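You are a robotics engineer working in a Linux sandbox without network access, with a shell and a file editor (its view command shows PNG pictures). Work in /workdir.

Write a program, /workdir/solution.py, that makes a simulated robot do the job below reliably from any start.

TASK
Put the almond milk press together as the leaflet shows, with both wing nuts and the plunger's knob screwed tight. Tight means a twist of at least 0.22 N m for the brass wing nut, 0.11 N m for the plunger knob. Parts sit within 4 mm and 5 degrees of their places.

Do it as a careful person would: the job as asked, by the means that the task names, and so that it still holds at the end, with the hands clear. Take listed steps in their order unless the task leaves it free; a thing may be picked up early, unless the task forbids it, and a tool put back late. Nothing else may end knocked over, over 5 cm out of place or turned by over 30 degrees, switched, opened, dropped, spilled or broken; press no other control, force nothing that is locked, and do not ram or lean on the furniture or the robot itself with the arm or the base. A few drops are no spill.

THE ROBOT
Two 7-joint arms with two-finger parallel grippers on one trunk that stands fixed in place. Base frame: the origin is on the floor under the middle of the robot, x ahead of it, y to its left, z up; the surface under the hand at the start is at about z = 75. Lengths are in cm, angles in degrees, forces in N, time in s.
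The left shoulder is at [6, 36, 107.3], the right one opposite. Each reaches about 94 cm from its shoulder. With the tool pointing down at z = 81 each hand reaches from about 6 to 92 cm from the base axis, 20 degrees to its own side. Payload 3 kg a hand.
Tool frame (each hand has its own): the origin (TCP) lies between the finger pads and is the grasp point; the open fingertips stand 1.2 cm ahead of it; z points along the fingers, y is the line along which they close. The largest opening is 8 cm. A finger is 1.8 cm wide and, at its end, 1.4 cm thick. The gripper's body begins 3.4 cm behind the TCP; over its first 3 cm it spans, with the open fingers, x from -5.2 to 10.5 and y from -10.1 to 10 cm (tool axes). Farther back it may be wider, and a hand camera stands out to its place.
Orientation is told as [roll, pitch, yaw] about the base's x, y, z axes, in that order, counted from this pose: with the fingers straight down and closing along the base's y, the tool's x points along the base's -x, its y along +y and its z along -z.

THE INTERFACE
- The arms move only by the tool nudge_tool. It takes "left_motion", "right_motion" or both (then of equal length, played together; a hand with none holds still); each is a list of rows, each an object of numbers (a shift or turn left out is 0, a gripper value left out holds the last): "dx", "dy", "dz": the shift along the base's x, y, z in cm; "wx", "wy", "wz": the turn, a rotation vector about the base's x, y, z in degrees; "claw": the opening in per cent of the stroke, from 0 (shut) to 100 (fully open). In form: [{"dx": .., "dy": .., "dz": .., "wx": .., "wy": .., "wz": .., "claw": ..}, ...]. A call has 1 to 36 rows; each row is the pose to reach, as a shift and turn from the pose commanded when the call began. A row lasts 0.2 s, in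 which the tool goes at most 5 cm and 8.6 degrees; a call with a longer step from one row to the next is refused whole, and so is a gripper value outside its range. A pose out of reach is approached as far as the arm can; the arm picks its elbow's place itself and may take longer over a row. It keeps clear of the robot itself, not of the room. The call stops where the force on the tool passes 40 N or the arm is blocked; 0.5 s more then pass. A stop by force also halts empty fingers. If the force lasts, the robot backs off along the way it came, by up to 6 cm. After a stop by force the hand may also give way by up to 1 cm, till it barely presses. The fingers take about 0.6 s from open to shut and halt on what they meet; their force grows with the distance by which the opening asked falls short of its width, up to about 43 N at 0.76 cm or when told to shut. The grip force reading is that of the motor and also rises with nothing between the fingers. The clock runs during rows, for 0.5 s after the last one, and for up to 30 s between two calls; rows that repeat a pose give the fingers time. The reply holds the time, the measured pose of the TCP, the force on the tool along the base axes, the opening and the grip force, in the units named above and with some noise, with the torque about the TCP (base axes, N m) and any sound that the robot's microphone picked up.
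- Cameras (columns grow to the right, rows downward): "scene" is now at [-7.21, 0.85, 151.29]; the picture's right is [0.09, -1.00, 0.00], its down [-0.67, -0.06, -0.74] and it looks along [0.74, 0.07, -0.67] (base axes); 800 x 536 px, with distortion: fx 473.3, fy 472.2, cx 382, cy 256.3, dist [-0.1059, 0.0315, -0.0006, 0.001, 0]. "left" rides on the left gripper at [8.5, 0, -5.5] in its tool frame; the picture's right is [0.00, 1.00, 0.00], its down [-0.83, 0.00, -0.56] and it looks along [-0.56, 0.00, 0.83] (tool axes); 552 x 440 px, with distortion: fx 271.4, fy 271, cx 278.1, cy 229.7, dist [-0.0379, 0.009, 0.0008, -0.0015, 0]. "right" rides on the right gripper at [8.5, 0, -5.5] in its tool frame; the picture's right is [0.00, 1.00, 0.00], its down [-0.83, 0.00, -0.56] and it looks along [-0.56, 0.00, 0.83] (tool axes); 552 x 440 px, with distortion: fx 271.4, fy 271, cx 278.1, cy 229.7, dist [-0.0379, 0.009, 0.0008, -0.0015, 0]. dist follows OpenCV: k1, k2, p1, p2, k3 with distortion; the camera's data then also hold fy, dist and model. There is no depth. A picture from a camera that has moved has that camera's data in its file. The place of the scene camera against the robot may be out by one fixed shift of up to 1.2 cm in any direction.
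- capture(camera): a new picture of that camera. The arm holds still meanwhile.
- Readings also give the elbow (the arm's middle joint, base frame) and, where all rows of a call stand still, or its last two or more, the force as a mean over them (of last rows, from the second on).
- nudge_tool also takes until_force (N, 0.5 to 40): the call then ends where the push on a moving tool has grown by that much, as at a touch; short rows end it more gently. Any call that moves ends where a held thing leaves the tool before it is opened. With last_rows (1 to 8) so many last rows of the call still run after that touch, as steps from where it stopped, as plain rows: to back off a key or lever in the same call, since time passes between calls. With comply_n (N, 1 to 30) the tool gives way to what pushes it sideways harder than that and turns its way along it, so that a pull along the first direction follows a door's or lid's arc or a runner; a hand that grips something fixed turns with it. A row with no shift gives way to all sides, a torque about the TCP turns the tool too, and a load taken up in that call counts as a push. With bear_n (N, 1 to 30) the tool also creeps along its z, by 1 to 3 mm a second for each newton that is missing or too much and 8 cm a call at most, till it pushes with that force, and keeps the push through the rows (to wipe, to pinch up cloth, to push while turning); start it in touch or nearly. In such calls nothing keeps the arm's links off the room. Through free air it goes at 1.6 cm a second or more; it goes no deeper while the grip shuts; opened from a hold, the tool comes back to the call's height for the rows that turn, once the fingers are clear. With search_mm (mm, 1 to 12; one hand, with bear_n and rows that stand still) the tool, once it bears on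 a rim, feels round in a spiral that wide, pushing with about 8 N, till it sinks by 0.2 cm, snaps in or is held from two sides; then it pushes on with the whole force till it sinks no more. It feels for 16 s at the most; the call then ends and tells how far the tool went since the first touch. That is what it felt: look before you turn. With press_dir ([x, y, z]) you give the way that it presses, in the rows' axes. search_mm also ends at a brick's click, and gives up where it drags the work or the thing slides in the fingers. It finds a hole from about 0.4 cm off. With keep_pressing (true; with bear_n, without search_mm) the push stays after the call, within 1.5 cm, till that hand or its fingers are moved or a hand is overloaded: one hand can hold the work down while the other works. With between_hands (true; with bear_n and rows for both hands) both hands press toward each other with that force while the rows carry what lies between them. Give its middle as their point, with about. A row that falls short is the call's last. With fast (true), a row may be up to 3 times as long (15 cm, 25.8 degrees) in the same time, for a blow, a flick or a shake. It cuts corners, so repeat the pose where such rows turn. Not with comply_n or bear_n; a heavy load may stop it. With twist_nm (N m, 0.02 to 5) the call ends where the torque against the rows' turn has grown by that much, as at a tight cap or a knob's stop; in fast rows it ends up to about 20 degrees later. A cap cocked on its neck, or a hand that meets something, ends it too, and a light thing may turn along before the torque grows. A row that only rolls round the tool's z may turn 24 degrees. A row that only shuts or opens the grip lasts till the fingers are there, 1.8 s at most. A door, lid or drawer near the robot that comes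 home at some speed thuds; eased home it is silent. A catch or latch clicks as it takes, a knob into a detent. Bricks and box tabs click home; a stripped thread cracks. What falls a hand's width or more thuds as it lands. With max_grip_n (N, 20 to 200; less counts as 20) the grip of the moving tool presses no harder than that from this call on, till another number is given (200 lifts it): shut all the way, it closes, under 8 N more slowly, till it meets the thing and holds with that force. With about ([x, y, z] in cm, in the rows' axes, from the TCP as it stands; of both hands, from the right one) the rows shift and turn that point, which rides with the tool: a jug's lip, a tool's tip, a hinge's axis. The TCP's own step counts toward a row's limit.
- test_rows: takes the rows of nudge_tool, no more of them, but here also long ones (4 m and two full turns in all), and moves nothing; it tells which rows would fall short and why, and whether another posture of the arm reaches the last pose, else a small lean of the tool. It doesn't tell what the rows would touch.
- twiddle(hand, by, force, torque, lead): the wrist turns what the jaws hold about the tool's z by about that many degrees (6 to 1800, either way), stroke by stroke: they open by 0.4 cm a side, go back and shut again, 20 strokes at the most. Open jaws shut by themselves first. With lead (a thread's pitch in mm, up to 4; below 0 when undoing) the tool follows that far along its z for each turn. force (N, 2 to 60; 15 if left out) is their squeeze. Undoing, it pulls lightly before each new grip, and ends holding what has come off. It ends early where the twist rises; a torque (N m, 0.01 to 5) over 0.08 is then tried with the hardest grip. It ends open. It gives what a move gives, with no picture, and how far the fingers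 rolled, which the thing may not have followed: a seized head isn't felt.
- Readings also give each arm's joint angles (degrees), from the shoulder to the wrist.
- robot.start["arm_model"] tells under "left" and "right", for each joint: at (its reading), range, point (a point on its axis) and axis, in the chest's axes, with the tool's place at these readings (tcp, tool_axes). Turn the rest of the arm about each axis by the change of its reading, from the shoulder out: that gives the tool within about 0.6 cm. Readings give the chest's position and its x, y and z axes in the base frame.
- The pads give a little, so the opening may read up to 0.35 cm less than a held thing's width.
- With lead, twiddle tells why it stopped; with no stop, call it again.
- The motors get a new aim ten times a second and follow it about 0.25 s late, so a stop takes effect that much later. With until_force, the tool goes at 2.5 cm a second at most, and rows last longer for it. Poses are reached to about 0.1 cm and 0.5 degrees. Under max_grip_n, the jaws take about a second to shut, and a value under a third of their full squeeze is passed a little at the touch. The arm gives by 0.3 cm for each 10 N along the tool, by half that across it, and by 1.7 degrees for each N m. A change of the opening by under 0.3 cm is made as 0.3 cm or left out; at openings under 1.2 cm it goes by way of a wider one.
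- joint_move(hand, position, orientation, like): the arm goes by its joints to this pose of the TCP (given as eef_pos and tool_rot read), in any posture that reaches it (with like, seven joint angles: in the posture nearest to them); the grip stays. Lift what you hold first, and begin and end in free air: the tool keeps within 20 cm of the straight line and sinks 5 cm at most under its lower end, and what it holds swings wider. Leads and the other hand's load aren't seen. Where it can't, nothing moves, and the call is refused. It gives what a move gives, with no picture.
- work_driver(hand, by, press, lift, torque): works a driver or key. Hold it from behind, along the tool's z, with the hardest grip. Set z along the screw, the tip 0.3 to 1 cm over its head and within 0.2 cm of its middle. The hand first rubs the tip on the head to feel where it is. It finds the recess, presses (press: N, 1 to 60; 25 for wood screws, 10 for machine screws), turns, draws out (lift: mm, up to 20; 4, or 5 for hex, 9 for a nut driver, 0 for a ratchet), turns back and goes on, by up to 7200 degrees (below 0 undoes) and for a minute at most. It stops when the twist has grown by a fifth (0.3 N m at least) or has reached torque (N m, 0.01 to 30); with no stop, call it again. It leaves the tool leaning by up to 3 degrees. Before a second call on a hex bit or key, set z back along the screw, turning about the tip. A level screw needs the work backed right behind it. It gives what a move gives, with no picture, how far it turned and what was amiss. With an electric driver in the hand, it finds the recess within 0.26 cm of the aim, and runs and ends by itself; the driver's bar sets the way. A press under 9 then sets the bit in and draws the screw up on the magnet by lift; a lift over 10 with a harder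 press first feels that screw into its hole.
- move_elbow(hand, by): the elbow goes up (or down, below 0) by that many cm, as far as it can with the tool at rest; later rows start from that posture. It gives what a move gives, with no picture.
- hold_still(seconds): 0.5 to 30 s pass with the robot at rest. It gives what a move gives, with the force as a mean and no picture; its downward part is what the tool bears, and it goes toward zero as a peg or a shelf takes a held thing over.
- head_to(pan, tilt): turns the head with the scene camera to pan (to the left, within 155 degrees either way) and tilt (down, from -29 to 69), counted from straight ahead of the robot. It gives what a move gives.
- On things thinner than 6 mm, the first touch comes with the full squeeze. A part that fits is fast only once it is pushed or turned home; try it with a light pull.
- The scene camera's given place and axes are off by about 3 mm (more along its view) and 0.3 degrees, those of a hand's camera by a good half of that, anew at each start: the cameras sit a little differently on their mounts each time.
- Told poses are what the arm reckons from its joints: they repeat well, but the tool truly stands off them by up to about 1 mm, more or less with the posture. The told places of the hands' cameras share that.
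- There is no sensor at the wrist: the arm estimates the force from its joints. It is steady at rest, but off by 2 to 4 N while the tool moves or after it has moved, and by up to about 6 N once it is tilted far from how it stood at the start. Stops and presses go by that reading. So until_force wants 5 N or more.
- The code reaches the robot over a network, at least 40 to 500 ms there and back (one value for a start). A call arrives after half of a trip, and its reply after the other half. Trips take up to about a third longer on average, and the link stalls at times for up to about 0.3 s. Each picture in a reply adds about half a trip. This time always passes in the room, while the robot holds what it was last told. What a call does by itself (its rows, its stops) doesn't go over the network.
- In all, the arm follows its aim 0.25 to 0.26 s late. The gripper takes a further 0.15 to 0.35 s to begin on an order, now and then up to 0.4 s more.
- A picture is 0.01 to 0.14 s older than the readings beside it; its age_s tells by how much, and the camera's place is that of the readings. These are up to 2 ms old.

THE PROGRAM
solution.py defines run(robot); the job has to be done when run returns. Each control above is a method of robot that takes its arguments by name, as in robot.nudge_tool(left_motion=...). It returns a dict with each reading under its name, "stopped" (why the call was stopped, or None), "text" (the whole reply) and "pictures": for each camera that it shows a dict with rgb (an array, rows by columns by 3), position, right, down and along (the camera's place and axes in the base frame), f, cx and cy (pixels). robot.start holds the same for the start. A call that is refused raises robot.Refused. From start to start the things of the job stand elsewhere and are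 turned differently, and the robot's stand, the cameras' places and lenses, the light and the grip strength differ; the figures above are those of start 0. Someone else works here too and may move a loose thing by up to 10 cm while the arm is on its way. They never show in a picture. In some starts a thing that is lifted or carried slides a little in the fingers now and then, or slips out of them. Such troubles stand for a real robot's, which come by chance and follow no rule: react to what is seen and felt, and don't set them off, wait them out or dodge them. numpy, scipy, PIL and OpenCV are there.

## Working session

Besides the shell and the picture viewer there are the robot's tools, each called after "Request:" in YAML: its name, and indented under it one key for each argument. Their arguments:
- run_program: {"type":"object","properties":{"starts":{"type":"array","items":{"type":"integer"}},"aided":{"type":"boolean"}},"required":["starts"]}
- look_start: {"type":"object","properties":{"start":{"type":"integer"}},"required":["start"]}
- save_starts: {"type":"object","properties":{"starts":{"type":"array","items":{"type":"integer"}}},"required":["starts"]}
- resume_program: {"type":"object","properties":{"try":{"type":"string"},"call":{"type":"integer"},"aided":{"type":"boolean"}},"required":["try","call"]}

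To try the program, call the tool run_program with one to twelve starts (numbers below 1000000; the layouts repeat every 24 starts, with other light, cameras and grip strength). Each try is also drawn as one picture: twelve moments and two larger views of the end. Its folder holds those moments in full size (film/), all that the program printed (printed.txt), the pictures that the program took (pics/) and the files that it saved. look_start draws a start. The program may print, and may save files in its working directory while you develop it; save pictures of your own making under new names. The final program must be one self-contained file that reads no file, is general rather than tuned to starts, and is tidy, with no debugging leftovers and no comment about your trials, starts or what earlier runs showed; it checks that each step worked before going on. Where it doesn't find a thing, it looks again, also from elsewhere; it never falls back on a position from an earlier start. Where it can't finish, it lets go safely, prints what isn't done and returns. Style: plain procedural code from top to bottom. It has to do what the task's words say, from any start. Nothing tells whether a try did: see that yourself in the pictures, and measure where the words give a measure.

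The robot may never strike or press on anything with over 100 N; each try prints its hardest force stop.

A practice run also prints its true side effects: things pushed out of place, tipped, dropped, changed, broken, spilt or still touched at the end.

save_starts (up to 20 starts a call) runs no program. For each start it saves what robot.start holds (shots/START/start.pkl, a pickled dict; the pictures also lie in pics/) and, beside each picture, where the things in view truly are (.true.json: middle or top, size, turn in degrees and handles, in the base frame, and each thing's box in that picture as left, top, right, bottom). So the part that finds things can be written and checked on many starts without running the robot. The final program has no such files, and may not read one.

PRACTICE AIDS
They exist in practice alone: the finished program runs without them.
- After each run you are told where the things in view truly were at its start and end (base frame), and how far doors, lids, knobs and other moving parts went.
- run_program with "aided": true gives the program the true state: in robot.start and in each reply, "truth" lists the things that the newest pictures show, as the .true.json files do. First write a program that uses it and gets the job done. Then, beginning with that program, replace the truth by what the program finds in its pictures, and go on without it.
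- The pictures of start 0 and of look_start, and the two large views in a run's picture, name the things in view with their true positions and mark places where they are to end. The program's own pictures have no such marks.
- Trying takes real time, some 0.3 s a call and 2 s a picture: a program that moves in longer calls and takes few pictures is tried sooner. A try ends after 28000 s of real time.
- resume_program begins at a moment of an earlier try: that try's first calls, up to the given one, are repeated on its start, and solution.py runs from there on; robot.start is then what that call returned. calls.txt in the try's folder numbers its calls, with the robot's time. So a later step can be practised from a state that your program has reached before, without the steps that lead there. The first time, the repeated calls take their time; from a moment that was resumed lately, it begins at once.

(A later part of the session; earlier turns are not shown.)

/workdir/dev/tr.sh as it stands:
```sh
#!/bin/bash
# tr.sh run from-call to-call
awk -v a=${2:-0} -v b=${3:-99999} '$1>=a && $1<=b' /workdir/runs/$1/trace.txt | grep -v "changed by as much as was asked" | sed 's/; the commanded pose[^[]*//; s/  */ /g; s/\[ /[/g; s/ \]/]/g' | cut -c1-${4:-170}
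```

Request:
run_program:
  starts: [101,102,108,112,113,114,115,116,117,118,119,120]
  aided: true

```text
start 101: the program ran to its end; ended at 1109 s after 617 calls; force stops 1, the hardest at 40 N; side effects: press knob on the floor; picture: runs/042_start101/film.png
truly, at the start (base frame, cm): press base middle [63.4, -5.6, 84.0], turned -94.0 degrees; milk bowl middle [75.4, 12.9, 78.2], turned -95.0 degrees; white sieve stand middle [60.7, 11.8, 77.0], turned 95.0 degrees; sieve disc middle [72.2, -49.7, 76.6], turned -35.0 degrees; perforated cylinder middle [78.0, -18.2, 79.2], turned 74.0 degrees; plunger middle [78.2, -34.9, 84.4], turned 112.0 degrees; walnut crossbar middle [71.5, 40.1, 76.5], turned -172.0 degrees; black spacer sleeve middle [66.8, 28.0, 82.4], turned -90.0 degrees; black spacer sleeve middle [63.3, -35.0, 82.4], turned -90.0 degrees; plunger knob middle [52.3, -45.4, 77.8], turned -78.0 degrees; brass wing nut middle [48.5, 13.6, 76.2], turned 31.0 degrees; brass wing nut middle [59.4, -41.8, 76.8], turned -147.0 degrees; drying board middle [63.8, 24.5, 76.5], turned -90.0 degrees; lid middle [93.5, 22.5, 84.9], turned -75.0 degrees; drying board middle [63.8, -34.5, 76.5], turned -90.0 degrees; carob jar middle [93.5, 22.5, 80.1], turned -75.0 degrees
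truly, at the end (base frame, cm): 
Stopped: the knob is lost. Not done: knob.

start 102: the program ran to its end; ended at 1214 s after 661 calls; force stops 0; side effects: none; picture: runs/042_start102/film.png
truly, at the start (base frame, cm): press base middle [70.0, 0.0, 84.0], turned -90.0 degrees; milk bowl middle [75.6, 22.7, 78.2], turned -90.0 degrees; white sieve stand middle [55.4, 4.1, 76.0], turned 122.0 degrees; sieve disc middle [56.1, -39.3, 76.8], turned 148.0 degrees; perforated cylinder middle [82.2, -10.7, 78.7], turned -5.0 degrees; plunger middle [79.4, -34.0, 84.4], turned -44.0 degrees; walnut crossbar middle [68.8, 40.5, 76.8], turned 0.0 degrees; black spacer sleeve middle [71.8, 33.0, 82.4], turned -90.0 degrees; black spacer sleeve middle [68.3, -30.0, 82.4], turned -90.0 degrees; plunger knob middle [68.5, -39.7, 77.8], turned 23.0 degrees; brass wing nut middle [52.8, 38.8, 75.7], turned -58.0 degrees; brass wing nut middle [51.3, -22.9, 75.8], turned -74.0 degrees; drying board middle [68.8, -29.5, 76.5], turned -90.0 degrees; drying board middle [68.8, 29.5, 76.5], turned -90.0 degrees
truly, at the end (base frame, cm): press base middle [70.0, 0.1, 84.0], turned -91.0 degrees; milk bowl middle [70.0, 0.2, 79.4], turned 161.0 degrees; white sieve stand middle [70.1, 0.1, 78.6], turned 116.0 degrees; perforated cylinder middle [70.1, 0.1, 82.7], turned 27.0 degrees; plunger middle [70.1, 0.2, 87.4], turned 66.0 degrees; walnut crossbar middle [70.0, 0.1, 90.8], turned -91.0 degrees; black spacer sleeve middle [70.1, 7.9, 83.6], turned -64.0 degrees; black spacer sleeve middle [69.9, -7.7, 83.6], turned -11.0 degrees; plunger knob middle [70.1, 0.2, 96.4], turned -151.0 degrees; brass wing nut middle [70.1, 7.9, 92.6], turned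 -39.0 degrees; brass wing nut middle [69.9, -7.7, 92.6], turned 165.0 degrees
The press is put together.

start 108: the program ran to its end; ended at 2014 s after 789 calls; force stops 0; side effects: none; picture: runs/042_start108/film.png
truly, at the start (base frame, cm): press base middle [70.4, -5.0, 84.0], turned -92.0 degrees; milk bowl middle [80.5, 28.8, 78.2], turned 94.0 degrees; white sieve stand middle [56.0, 14.6, 77.0], turned -85.0 degrees; sieve disc middle [56.3, -20.6, 76.8], turned -118.0 degrees; perforated cylinder middle [78.3, -30.0, 79.7], turned 72.0 degrees; plunger middle [75.5, -52.9, 83.8], turned 87.0 degrees; walnut crossbar middle [66.6, 44.0, 75.8], turned -18.0 degrees; black spacer sleeve middle [71.8, 28.0, 82.4], turned -90.0 degrees; black spacer sleeve middle [68.0, -34.7, 82.4], turned -95.0 degrees; plunger knob middle [66.2, -53.5, 76.8], turned -21.0 degrees; brass wing nut middle [51.9, 4.2, 75.8], turned 94.0 degrees; brass wing nut middle [52.8, -39.9, 76.0], turned 80.0 degrees; drying board middle [68.8, 24.5, 76.5], turned -90.0 degrees; drying board middle [68.5, -34.3, 76.5], turned -95.0 degrees; lid middle [98.5, 22.5, 84.9], turned -75.0 degrees; carob jar middle [98.5, 22.5, 80.1], turned -75.0 degrees
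truly, at the end (base frame, cm): press base middle [70.4, -5.1, 84.0], turned -93.0 degrees; milk bowl middle [70.4, -5.2, 79.4], turned -3.0 degrees; white sieve stand middle [70.4, -5.1, 78.6], turned -142.0 degrees; perforated cylinder middle [70.4, -5.1, 82.7], turned 153.0 degrees; plunger middle [70.5, -5.1, 87.4], turned -150.0 degrees; walnut crossbar middle [70.4, -5.1, 90.8], turned -93.0 degrees; black spacer sleeve middle [70.8, 2.7, 83.6], turned 115.0 degrees; black spacer sleeve middle [69.9, -12.9, 83.6], turned -13.0 degrees; plunger knob middle [70.5, -5.1, 96.4], turned -112.0 degrees; brass wing nut middle [70.8, 2.7, 92.6], turned -42.0 degrees; brass wing nut middle [70.0, -12.9, 92.6], turned 166.0 degrees
The press is put together.

start 112: the program ran to its end; ended at 1200 s after 680 calls; force stops 1, the hardest at 40 N; side effects: none; picture: runs/042_start112/film.png
truly, at the start (base frame, cm): press base middle [75.3, -14.2, 84.0], turned -87.0 degrees; milk bowl middle [86.8, 5.8, 78.2], turned 82.0 degrees; white sieve stand middle [59.7, 3.7, 77.0], turned 20.0 degrees; sieve disc middle [64.0, -34.4, 76.8], turned -8.0 degrees; perforated cylinder middle [87.7, -32.3, 79.4], turned -90.0 degrees; plunger middle [71.2, -54.7, 84.4], turned -100.0 degrees; walnut crossbar middle [65.7, 30.8, 75.8], turned -1.0 degrees; black spacer sleeve middle [76.8, 18.0, 82.4], turned -90.0 degrees; black spacer sleeve middle [73.5, -46.2, 82.4], turned -84.0 degrees; plunger knob middle [57.2, -45.3, 76.8], turned -163.0 degrees; brass wing nut middle [60.0, -4.6, 75.8], turned -6.0 degrees; brass wing nut middle [82.5, -56.8, 76.8], turned 106.0 degrees
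truly, at the end (base frame, cm): press base middle [75.3, -14.2, 84.0], turned -87.0 degrees; milk bowl middle [75.3, -14.1, 79.4], turned 47.0 degrees; white sieve stand middle [75.4, -14.1, 78.6], turned -60.0 degrees; perforated cylinder middle [75.4, -14.2, 82.7], turned -31.0 degrees; plunger middle [75.4, -14.2, 87.4], turned 4.0 degrees; walnut crossbar middle [75.3, -14.2, 90.8], turned -87.0 degrees; black spacer sleeve middle [74.9, -6.4, 83.6], turned -20.0 degrees; black spacer sleeve middle [75.7, -22.0, 83.6], turned 63.0 degrees; plunger knob middle [75.4, -14.2, 96.4], turned 125.0 degrees; brass wing nut middle [74.9, -6.4, 92.6], turned 7.0 degrees; brass wing nut middle [75.6, -22.0, 92.6], turned 155.0 degrees
The press is put together.

start 113: the program ran to its end; ended at 359 s after 200 calls; force stops 0; side effects: press sleeve1 on the floor; picture: runs/042_start113/film.png
truly, at the start (base frame, cm): press base middle [65.6, -4.4, 84.0], turned -98.0 degrees; milk bowl middle [69.8, 17.6, 78.2], turned -92.0 degrees; white sieve stand middle [49.4, 6.2, 76.0], turned -38.0 degrees; sieve disc middle [58.7, -43.6, 76.8], turned -174.0 degrees; perforated cylinder middle [77.3, -25.4, 79.7], turned -43.0 degrees; plunger middle [73.0, -53.7, 83.8], turned 124.0 degrees; walnut crossbar middle [63.6, 35.6, 76.8], turned -2.0 degrees; black spacer sleeve middle [66.3, 28.0, 82.4], turned -92.0 degrees; black spacer sleeve middle [64.8, -36.2, 82.4], turned -89.0 degrees; plunger knob middle [48.7, -15.2, 76.8], turned 4.0 degrees; brass wing nut middle [72.1, 27.6, 76.8], turned 42.0 degrees; brass wing nut middle [66.9, -31.6, 76.8], turned 111.0 degrees; drying board middle [63.2, 24.6, 76.5], turned -92.0 degrees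; drying board middle [65.3, -35.7, 76.5], turned -89.0 degrees
truly, at the end (base frame, cm): press base middle [65.6, -4.3, 84.0], turned -98.0 degrees; milk bowl middle [65.6, -4.3, 79.4], turned 163.0 degrees; white sieve stand middle [65.5, -4.3, 78.6], turned -144.0 degrees; perforated cylinder middle [65.5, -4.2, 82.7], turned 60.0 degrees; plunger middle [65.4, -4.2, 87.4], turned -126.0 degrees; walnut crossbar middle [63.6, 35.6, 76.8], turned -2.0 degrees; black spacer sleeve middle [66.3, 28.0, 82.4], turned -92.0 degrees; plunger knob middle [48.7, -15.2, 76.8], turned 4.0 degrees; brass wing nut middle [72.1, 27.6, 76.8], turned 42.0 degrees; brass wing nut middle [66.8, -31.5, 76.8], turned 113.0 degrees; drying board middle [65.3, -35.7, 76.5], turned -89.0 degrees
Stopped: the sleeve 1 is lost. Not done: sleeve 1, sleeve 2, crossbar, nut 1, nut 2, knob.

start 114: the program ran to its end; ended at 1167 s after 711 calls; force stops 0; side effects: none; picture: runs/042_start114/film.png
truly, at the start (base frame, cm): press base middle [78.7, 1.6, 84.0], turned -90.0 degrees; milk bowl middle [85.6, 22.7, 78.2], turned -90.0 degrees; white sieve stand middle [67.7, 18.1, 77.0], turned 1.0 degrees; sieve disc middle [76.0, -15.9, 76.8], turned -89.0 degrees; perforated cylinder middle [88.4, -19.0, 79.7], turned 78.0 degrees; plunger middle [88.0, -42.4, 84.4], turned 179.0 degrees; walnut crossbar middle [78.8, 40.5, 76.8], turned 0.0 degrees; black spacer sleeve middle [81.8, 33.0, 82.4], turned -90.0 degrees; black spacer sleeve middle [79.3, -30.5, 82.4], turned -94.0 degrees; plunger knob middle [61.6, -27.3, 77.0], turned 75.0 degrees; brass wing nut middle [77.4, 46.2, 75.8], turned -94.0 degrees; brass wing nut middle [64.1, -8.6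, 75.8], turned 49.0 degrees; drying board middle [78.8, 29.5, 76.5], turned -90.0 degrees; drying board middle [79.8, -30.0, 76.5], turned -94.0 degrees
truly, at the end (base frame, cm): press base middle [74.7, 1.2, 84.0], turned -89.0 degrees; milk bowl middle [74.8, 1.3, 79.4], turned -123.0 degrees; white sieve stand middle [74.9, 1.3, 78.6], turned 41.0 degrees; perforated cylinder middle [74.8, 1.2, 82.7], turned 100.0 degrees; plunger middle [74.8, 1.2, 87.4], turned 99.0 degrees; walnut crossbar middle [74.7, 1.2, 90.8], turned -89.0 degrees; black spacer sleeve middle [74.6, 9.1, 83.6], turned 165.0 degrees; black spacer sleeve middle [74.7, -6.5, 83.6], turned -134.0 degrees; plunger knob middle [74.8, 1.2, 96.4], turned -108.0 degrees; brass wing nut middle [74.6, 9.0, 92.6], turned -37.0 degrees; brass wing nut middle [74.8, -6.6, 92.6], turned 134.0 degrees
The press is put together.

start 115: the program ran to its end; ended at 1216 s after 665 calls; force stops 1, the hardest at 40 N; side effects: none; picture: runs/042_start115/film.png
truly, at the start (base frame, cm): press base middle [65.0, -10.0, 84.0], turned -90.0 degrees; milk bowl middle [76.3, 15.3, 78.2], turned -167.0 degrees; white sieve stand middle [61.6, 6.4, 77.0], turned 88.0 degrees; sieve disc middle [49.8, -6.5, 75.8], turned -20.0 degrees; perforated cylinder middle [51.1, -22.2, 79.2], turned -93.0 degrees; plunger middle [72.4, -43.5, 84.4], turned -179.0 degrees; walnut crossbar middle [58.8, 38.8, 75.8], turned -14.0 degrees; black spacer sleeve middle [66.8, 23.0, 82.4], turned -90.0 degrees; black spacer sleeve middle [63.8, -40.4, 82.4], turned -89.0 degrees; plunger knob middle [80.1, -41.6, 76.8], turned -166.0 degrees; brass wing nut middle [53.2, 4.1, 75.8], turned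 79.0 degrees; brass wing nut middle [67.5, -36.7, 76.8], turned -170.0 degrees; drying board middle [63.8, 19.5, 76.5], turned -90.0 degrees; lid middle [93.5, 17.5, 84.9], turned -75.0 degrees; drying board middle [64.3, -39.9, 76.5], turned -89.0 degrees; carob jar middle [93.5, 17.5, 80.1], turned -75.0 degrees
truly, at the end (base frame, cm): press base middle [66.8, -9.9, 84.0], turned -104.0 degrees; milk bowl middle [66.9, -9.8, 79.4], turned 117.0 degrees; white sieve stand middle [66.9, -9.8, 78.6], turned 117.0 degrees; perforated cylinder middle [67.0, -9.9, 82.7], turned -159.0 degrees; plunger middle [67.0, -9.9, 87.4], turned 127.0 degrees; walnut crossbar middle [66.9, -9.9, 90.8], turned -104.0 degrees; black spacer sleeve middle [68.7, -2.3, 83.6], turned -113.0 degrees; black spacer sleeve middle [65.0, -17.5, 83.6], turned 21.0 degrees; plunger knob middle [67.0, -9.9, 96.4], turned -10.0 degrees; brass wing nut middle [68.7, -2.3, 92.6], turned -43.0 degrees; brass wing nut middle [65.0, -17.5, 92.6], turned 91.0 degrees; drying board middle [64.3, -39.9, 76.5], turned -89.0 degrees
The press is put together.

start 116: the program ran to its end; ended at 1242 s after 627 calls; force stops 0; side effects: none; picture: runs/042_start116/film.png
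truly, at the start (base frame, cm): press base middle [70.0, -5.0, 84.0], turned -90.0 degrees; milk bowl middle [81.1, 24.2, 78.2], turned 93.0 degrees; white sieve stand middle [55.5, 0.0, 76.0], turned -39.0 degrees; sieve disc middle [68.5, -54.5, 75.8], turned 23.0 degrees; perforated cylinder middle [82.3, -32.2, 79.7], turned -178.0 degrees; plunger middle [57.1, -36.5, 84.4], turned 149.0 degrees; walnut crossbar middle [71.7, 44.6, 75.8], turned -14.0 degrees; black spacer sleeve middle [71.8, 28.0, 82.4], turned -90.0 degrees; black spacer sleeve middle [70.0, -35.7, 82.4], turned -90.0 degrees; plunger knob middle [63.2, -24.0, 77.8], turned 3.0 degrees; brass wing nut middle [67.5, 7.7, 75.8], turned -146.0 degrees; brass wing nut middle [81.8, -17.8, 75.8], turned -39.0 degrees; drying board middle [70.5, -35.2, 76.5], turned -90.0 degrees; drying board middle [68.8, 24.5, 76.5], turned -90.0 degrees
truly, at the end (base frame, cm): press base middle [69.8, -5.0, 84.0], turned -92.0 degrees; milk bowl middle [69.7, -5.0, 79.4], turned 31.0 degrees; white sieve stand middle [69.7, -5.0, 78.6], turned 129.0 degrees; perforated cylinder middle [69.7, -5.0, 82.7], turned -110.0 degrees; plunger middle [69.8, -5.0, 87.4], turned -55.0 degrees; walnut crossbar middle [69.7, -5.0, 90.8], turned -92.0 degrees; black spacer sleeve middle [70.0, 2.8, 83.6], turned 116.0 degrees; black spacer sleeve middle [69.5, -12.8, 83.6], turned 57.0 degrees; plunger knob middle [69.8, -5.0, 96.4], turned -126.0 degrees; brass wing nut middle [70.0, 2.8, 92.6], turned -44.0 degrees; brass wing nut middle [69.5, -12.8, 92.6], turned 150.0 degrees
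The press is put together.

start 117: the program ran to its end; ended at 1073 s after 630 calls; force stops 0; side effects: none; picture: runs/042_start117/film.png
truly, at the start (base frame, cm): press base middle [75.0, -10.0, 84.0], turned -90.0 degrees; milk bowl middle [81.0, 8.5, 78.2], turned -173.0 degrees; white sieve stand middle [60.6, 7.3, 77.0], turned 116.0 degrees; sieve disc middle [84.5, -30.5, 76.8], turned 126.0 degrees; perforated cylinder middle [88.5, -17.0, 78.7], turned -170.0 degrees; plunger middle [80.4, -50.1, 84.4], turned 46.0 degrees; walnut crossbar middle [73.8, 30.5, 76.8], turned 0.0 degrees; black spacer sleeve middle [76.8, 23.0, 82.4], turned -90.0 degrees; black spacer sleeve middle [73.3, -40.0, 82.4], turned -90.0 degrees; plunger knob middle [74.9, -58.4, 76.8], turned -178.0 degrees; brass wing nut middle [70.0, 37.0, 75.8], turned -98.0 degrees; brass wing nut middle [70.0, -28.8, 76.8], turned -69.0 degrees; drying board middle [73.8, 19.5, 76.5], turned -90.0 degrees; drying board middle [73.8, -39.5, 76.5], turned -90.0 degrees; lid middle [103.5, 17.5, 84.9], turned -75.0 degrees
truly, at the end (base frame, cm): press base middle [75.0, -9.9, 84.0], turned -91.0 degrees; milk bowl middle [75.1, -10.0, 79.4], turned 172.0 degrees; white sieve stand middle [75.0, -9.9, 78.6], turned 131.0 degrees; perforated cylinder middle [75.1, -9.9, 82.7], turned -159.0 degrees; plunger middle [75.1, -9.9, 87.4], turned -120.0 degrees; walnut crossbar middle [75.0, -9.9, 90.8], turned -90.0 degrees; black spacer sleeve middle [75.0, -2.2, 83.6], turned -17.0 degrees; black spacer sleeve middle [75.0, -17.7, 83.6], turned 30.0 degrees; plunger knob middle [75.1, -9.9, 96.4], turned 131.0 degrees; brass wing nut middle [75.1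, -2.1, 92.6], turned -25.0 degrees; brass wing nut middle [74.9, -17.7, 92.6], turned 157.0 degrees
The press is put together.

start 118: the program ran to its end; ended at 984 s after 582 calls; force stops 0; side effects: none; picture: runs/042_start118/film.png
truly, at the start (base frame, cm): press base middle [70.3, -5.4, 84.0], turned -95.0 degrees; milk bowl middle [79.8, 13.7, 78.2], turned 176.0 degrees; white sieve stand middle [61.0, 17.3, 77.0], turned 0.0 degrees; sieve disc middle [65.5, -27.1, 76.8], turned 112.0 degrees; perforated cylinder middle [82.2, -24.5, 79.7], turned -12.0 degrees; plunger middle [73.9, -47.0, 84.4], turned -81.0 degrees; walnut crossbar middle [70.8, 42.4, 75.8], turned 175.0 degrees; black spacer sleeve middle [71.8, 28.0, 82.4], turned -90.0 degrees; black spacer sleeve middle [68.2, -35.4, 82.4], turned -89.0 degrees; plunger knob middle [62.6, -50.8, 76.8], turned -35.0 degrees; brass wing nut middle [67.0, 7.5, 75.8], turned 0.0 degrees; brass wing nut middle [52.7, -6.8, 75.8], turned -91.0 degrees; drying board middle [68.7, -34.9, 76.5], turned -89.0 degrees; drying board middle [68.8, 24.5, 76.5], turned -90.0 degrees; lid middle [98.5, 22.5, 84.9], turned -75.0 degrees; carob jar middle [98.5, 22.5, 80.1], turned -75.0 degrees
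truly, at the end (base frame, cm): press base middle [70.1, -5.5, 84.0], turned -97.0 degrees; milk bowl middle [70.2, -5.4, 79.4], turned -164.0 degrees; white sieve stand middle [70.2, -5.3, 78.6], turned -71.0 degrees; perforated cylinder middle [70.2, -5.4, 82.7], turned 35.0 degrees; plunger middle [70.2, -5.5, 87.4], turned -113.0 degrees; walnut crossbar middle [70.1, -5.5, 90.8], turned 83.0 degrees; black spacer sleeve middle [71.1, 2.3, 83.6], turned -137.0 degrees; black spacer sleeve middle [69.1, -13.2, 83.6], turned 38.0 degrees; plunger knob middle [70.2, -5.5, 96.4], turned -147.0 degrees; brass wing nut middle [71.1, 2.3, 92.6], turned 138.0 degrees; brass wing nut middle [69.1, -13.2, 92.6], turned 91.0 degrees
The press is put together.

start 119: the program ran to its end; ended at 985 s after 590 calls; force stops 0; side effects: none; picture: runs/042_start119/film.png
truly, at the start (base frame, cm): press base middle [70.0, -10.0, 84.0], turned -90.0 degrees; milk bowl middle [75.6, 12.7, 78.2], turned -90.0 degrees; white sieve stand middle [56.6, -15.3, 76.0], turned -1.0 degrees; sieve disc middle [66.7, -29.7, 76.8], turned -122.0 degrees; perforated cylinder middle [82.9, -11.5, 78.7], turned -74.0 degrees; plunger middle [57.4, -58.1, 83.4], turned -80.0 degrees; walnut crossbar middle [76.9, 35.9, 76.4], turned 166.0 degrees; black spacer sleeve middle [71.8, 23.0, 82.4], turned -90.0 degrees; black spacer sleeve middle [68.6, -39.8, 82.4], turned -89.0 degrees; plunger knob middle [76.2, -34.4, 77.8], turned 27.0 degrees; brass wing nut middle [55.9, -1.5, 75.8], turned -153.0 degrees; brass wing nut middle [66.5, -56.2, 75.8], turned -146.0 degrees; drying board middle [68.8, 19.5, 76.5], turned -90.0 degrees; drying board middle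 [69.1, -39.3, 76.5], turned -89.0 degrees
truly, at the end (base frame, cm): press base middle [70.0, -10.0, 84.0], turned -90.0 degrees; milk bowl middle [70.0, -10.1, 79.4], turned -130.0 degrees; white sieve stand middle [70.0, -10.1, 78.6], turned 42.0 degrees; sieve disc middle [70.0, -10.1, 79.6], turned 43.0 degrees; perforated cylinder middle [70.0, -10.1, 82.7], turned -76.0 degrees; plunger middle [70.0, -10.1, 87.4], turned 121.0 degrees; walnut crossbar middle [69.9, -10.1, 90.8], turned 90.0 degrees; black spacer sleeve middle [70.0, -2.3, 83.6], turned -145.0 degrees; black spacer sleeve middle [69.9, -17.8, 83.6], turned -137.0 degrees; plunger knob middle [70.0, -10.1, 96.4], turned -4.0 degrees; brass wing nut middle [70.0, -2.2, 92.6], turned -39.0 degrees; brass wing nut middle [69.9, -17.8, 92.6], turned 174.0 degrees
The press is put together.

start 120: the program ran to its end; ended at 1293 s after 666 calls; force stops 0; side effects: none; picture: runs/042_start120/film.png
truly, at the start (base frame, cm): press base middle [75.0, 5.0, 84.0], turned -90.0 degrees; milk bowl middle [80.6, 27.7, 78.2], turned -90.0 degrees; white sieve stand middle [66.0, 27.3, 77.0], turned 0.0 degrees; sieve disc middle [66.0, -44.5, 75.8], turned 88.0 degrees; perforated cylinder middle [87.5, -21.1, 79.7], turned 116.0 degrees; plunger middle [60.3, -11.0, 83.9], turned 165.0 degrees; walnut crossbar middle [67.0, 52.5, 76.4], turned 158.0 degrees; black spacer sleeve middle [76.8, 38.0, 82.4], turned -90.0 degrees; black spacer sleeve middle [74.4, -26.1, 82.4], turned -86.0 degrees; plunger knob middle [61.5, -33.4, 77.8], turned -41.0 degrees; brass wing nut middle [81.7, 49.3, 75.9], turned 78.0 degrees; brass wing nut middle [84.9, 1.0, 75.8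], turned 142.0 degrees; drying board middle [73.8, 34.5, 76.5], turned -90.0 degrees; drying board middle [74.8, -25.6, 76.5], turned -86.0 degrees
truly, at the end (base frame, cm): press base middle [74.6, 4.5, 84.0], turned -95.0 degrees; milk bowl middle [74.6, 4.5, 79.4], turned -132.0 degrees; white sieve stand middle [74.7, 4.5, 78.6], turned -53.0 degrees; sieve disc middle [74.8, 4.5, 79.6], turned 79.0 degrees; perforated cylinder middle [74.7, 4.4, 82.7], turned 111.0 degrees; plunger middle [74.8, 4.4, 87.4], turned -144.0 degrees; walnut crossbar middle [74.7, 4.5, 90.8], turned 86.0 degrees; black spacer sleeve middle [75.3, 12.4, 83.6], turned 114.0 degrees; black spacer sleeve middle [74.0, -3.3, 83.6], turned -147.0 degrees; plunger knob middle [74.8, 4.4, 96.4], turned 60.0 degrees; brass wing nut middle [75.2, 12.3, 92.6], turned -25.0 degrees; brass wing nut middle [74.0, -3.3, 92.6], turned 97.0 degrees
The press is put together.
```

```bash
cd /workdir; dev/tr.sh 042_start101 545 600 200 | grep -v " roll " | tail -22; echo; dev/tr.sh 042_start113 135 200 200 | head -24
```

```text
 557 1003.3 pull_nut_tight -> True
 563 1010.0 locate_press True s0.64 press@[63.4 -5.9 84.1] t0 e[0.12 -0.09 0.06] T0 yaw 85.3
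 565 1013.1 locate_press True s0.62 press@[63.4 -5.9 84.1] t0 e[0.12 -0.11 0.06] T0 yaw 84.8
 566 1016.1 measure_on_press True s0.62 nut 2@[64.1 1.9 92.6] t1 e[0.07 -0.12 0.04] T0 z 91.61
 566 1016.1 screw_on -> True
 566 1016.1 ===== knob
 572 1028.6 locate True s0.69 knob@[52.3 -45.4 77.8] t0 e[-0.02 -0.01 -0.03] T0
 578 1039.3 lift None [52.3 -45.4 82.8]
 579 1039.3 measure_load True s0.88 w3.82 knob@[52.3 -45.4 81.7] t3 e[0.08 -0.04 -0.08] T0 grip [-0.15 0. 1.12 0.06 0.01 -1.]
 581 1045.8 ! right {} stopped in row 16 (right hand): the held thing left the tool['heard: thud'] F [0.8, -1.2, 0.2] z 101.33
 581 1045.8 hover -> False
 587 1052.6 find knob s0.89 [74.2 -8.5 76.9] t72
 587 1052.6 search -> None
 589 1058.5 find knob none
 591 1062.7 find knob none
 591 1062.7 find knob none
 591 1062.7 locate False s0.00 knob@[74.2 -8.5 76.9] t72
 597 1071.2 find knob s0.16 [68.4 -0.1 78.9] t84

 139 259.1 measure_load True s0.54 w0.90 plunger@[62.1 -21.6 81.5] t98 e[-0.14 -0.19 -0.12] T98 grip [-0.66 -0. 0.87 1. -0. 0.02]
 139 259.1 best_goal final False right [56.7 -27.2 86.4] slant 91 span 48 swing -86 bend 93 roll -19
 143 272.4 feel_down of 3.40 short 0.62 F[6.1, -7.3, -4.1] stop
 145 275.1 set_aside -> None
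 145 275.1 best_pick plunger cost 1.1 right [57.3 -28. 90.7] slant 0 span 43 swing 0 bend 37 roll 9 goals 1
 148 282.6 find sleeve 1 none
 150 284.2 locate True s0.82 plunger@[57.3 -28. 84.4] t0 e[0.07 -0.08 0.] T0
 150 284.2 best_pick plunger cost 0.5 right [57.3 -28. 90.7] slant 0 span 43 swing -0 bend 37 roll 4 goals 1
 157 294.1 measure_load True s0.76 w1.00 plunger@[57.2 -28. 88.3] t0 e[0.06 -0.07 -0.09] T0 grip [0.09 0.02 6.35 -0. -0. -1.]
 157 294.1 best_goal final True right [65.5 -4.4 93.7] slant 0 span 59 swing -0 bend 53 roll 51
 159 297.6 measure_load True s0.67 w1.00 plunger@[65.5 -4.4 103.9] t0 e[-0.01 -0.05 -0.06] T0 grip [0.15 0.02 6.32 0. -0. -1.]
 159 297.6 locate_press True s0.69 press@[65.6 -4.4 84.1] t0 e[-0.04 -0.08 0.06] T0 yaw 81.7
 162 301.5 measure_load True s0.73 w1.00 plunger@[65.5 -4.3 95.4] t0 e[0.01 -0.08 -0.] T0 grip [0.12 0.01 6.33 -0. -0. -1.]
 162 301.5 locate_press True s0.67 press@[65.6 -4.4 84.1] t0 e[-0. -0.07 0.06] T0 yaw 81.6
 167 310.2 feel_down of 8.40 short 0.36 F[-0.1, -2.8, 7.2] 
 167 310.2 insert -> True
 170 313.6 locate_press True s0.69 press@[65.6 -4.4 84.1] t0 e[-0.02 -0.12 0.06] T0 yaw 81.9
 170 313.6 check_seated True s0.75 plunger@[65.5 -4.3 87.4] t0 e[0.06 -0.11 -0.03] T0 off [0.01 -0.02 -0.]
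 170 313.6 ===== sleeve 1
 170 313.6 best_pick sleeve 1 cost 1.6 right [64.8 -36.3 88.3] slant 0 span 50 swing 0 bend 39 roll 1 goals 1
 172 320.6 find sleeve 1 none
 174 322.3 find sleeve 1 none
 174 322.3 find sleeve 1 none
 174 322.3 locate False s0.00 sleeve 1@[64.8 -36.3 82.4] t0 e[-1.51 -64.33 -0.02] T0
```

```bash
cd /workdir; ls; ls runs 2>/dev/null | tail -15; cat dev/tr.sh; wc -l src/*.py
```

```text
dev
pics
runs
shots
solution.py
src
start0
039_start111
040_start102
041_start102
042_start101
042_start102
042_start108
042_start112
042_start113
042_start114
042_start115
042_start116
042_start117
042_start118
042_start119
042_start120
#!/bin/bash
# tr.sh run from-call to-call
awk -v a=${2:-0} -v b=${3:-99999} '$1>=a && $1<=b' /workdir/runs/$1/trace.txt | grep -v "changed by as much as was asked" | sed 's/; the commanded pose[^[]*//; s/  */ /g; s/\[ /[/g; s/ \]/]/g' | cut -c1-${4:-170}
    72 src/00_head.py
   188 src/10_shapes.py
   163 src/20_fit.py
    81 src/30_arm.py
   158 src/40_robot.py
   231 src/45_find.py
   330 src/50_plan.py
   200 src/60_track.py
   398 src/70_job.py
   169 src/80_screw.py
    41 src/90_run.py
  2031 total
```

```bash
cd /workdir; dev/tr.sh 042_start113 100 152 170
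```

```text
 102 191.6 measure_load True s0.86 w0.40 cylinder@[65.5 -4.4 84.1] t0 e[0.04 -0.13 -0.06] T0 grip [0.6 -3.69 3.32 -0.2 -0. -0.98]
 102 191.6 locate_press True s0.57 press@[65.6 -4.5 84.1] t0 e[0.04 -0.08 0.06] T0 yaw 81.5
 106 196.9 feel_down of 1.80 short 0.38 F[2.2, -0.5, 1.4] stop
 106 196.9 insert -> True
 109 199.5 locate_press True s0.60 press@[65.6 -4.5 84.1] t0 e[0.02 -0.08 0.06] T0 yaw 81.5
 109 199.5 check_seated True s0.84 cylinder@[65.5 -4.4 82.7] t0 e[-0. -0.16 -0.03] T0 off [0.04 0.03 -0.01]
 109 199.5 ===== plunger
 109 199.5 best_pick plunger cost 1.2 right [73.1 -54.9 90.] slant 9 span 62 swing 11 bend 57 roll 38 goals 1
 113 209.5 locate True s0.70 plunger@[73. -53.9 83.8] t9 e[0.03 -0.19 -0.01] T9
 113 209.5 best_pick plunger cost 0.6 right [73. -54.9 90.] slant 9 span 62 swing 11 bend 57 roll 35 goals 1
 120 219.1 measure_load True s0.63 w0.97 plunger@[73. -53.9 87.8] t9 e[-0.01 -0.23 -0.04] T9 grip [-0.05 -0.02 6.27 0. 0. -1.]
 120 219.1 best_goal final True right [65.5 -4.4 93.6] slant 0 span 59 swing -0 bend 54 roll -84
 122 224.4 ! right {} stopped in row 12 (right hand): the held thing left the tool['heard: thud'] F [0.7, -1.0, 0.3] z 107.51
 122 224.4 cross_over FAILED at right [70.5 -38.3 107.5] slant 6 span 60 swing 7 bend 69 roll -4 for right [65.5 -4.4 103.6] slant 0 span 61 swing -0 bend 65 roll -84
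 122 224.4 hover -> False
 128 230.4 find plunger s0.60 [61.9 -21.6 77.6] t98
 128 230.4 search -> None
 128 230.4 best_pick plunger cost 10.1 right [61.2 -22.1 78.1] slant 28 span 45 swing 52 bend 10 roll -52 goals 1
 128 230.4 best_pick plunger cost 10.0 right [61.3 -21.9 78.2] slant 8 span 46 swing 1 bend 13 roll -7 goals 39
 130 242.2 find sleeve 1 none
 132 245.0 find plunger s0.18 [60.6 -22.1 84.8] t8
 132 245.0 find plunger s0.48 [61.9 -21.6 77.6] t98
 132 245.0 locate True s0.53 plunger@[62. -21.7 77.6] t98 e[-0.16 -0.18 -0.01] T98
 132 245.0 best_pick plunger cost 9.7 right [61.3 -22.1 78.1] slant 27 span 45 swing 50 bend 11 roll -51 goals 1
 132 245.0 best_pick plunger cost 9.3 right [61.4 -21.9 78.2] slant 8 span 47 swing 1 bend 15 roll -7 goals 39
 139 259.1 measure_load True s0.54 w0.90 plunger@[62.1 -21.6 81.5] t98 e[-0.14 -0.19 -0.12] T98 grip [-0.66 -0. 0.87 1. -0. 0.02]
 139 259.1 best_goal final False right [56.7 -27.2 86.4] slant 91 span 48 swing -86 bend 93 roll -19
 143 272.4 feel_down of 3.40 short 0.62 F[6.1, -7.3, -4.1] stop
 145 275.1 set_aside -> None
 145 275.1 best_pick plunger cost 1.1 right [57.3 -28. 90.7] slant 0 span 43 swing 0 bend 37 roll 9 goals 1
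 148 282.6 find sleeve 1 none
 150 284.2 locate True s0.82 plunger@[57.3 -28. 84.4] t0 e[0.07 -0.08 0.] T0
 150 284.2 best_pick plunger cost 0.5 right [57.3 -28. 90.7] slant 0 span 43 swing -0 bend 37 roll 4 goals 1
```

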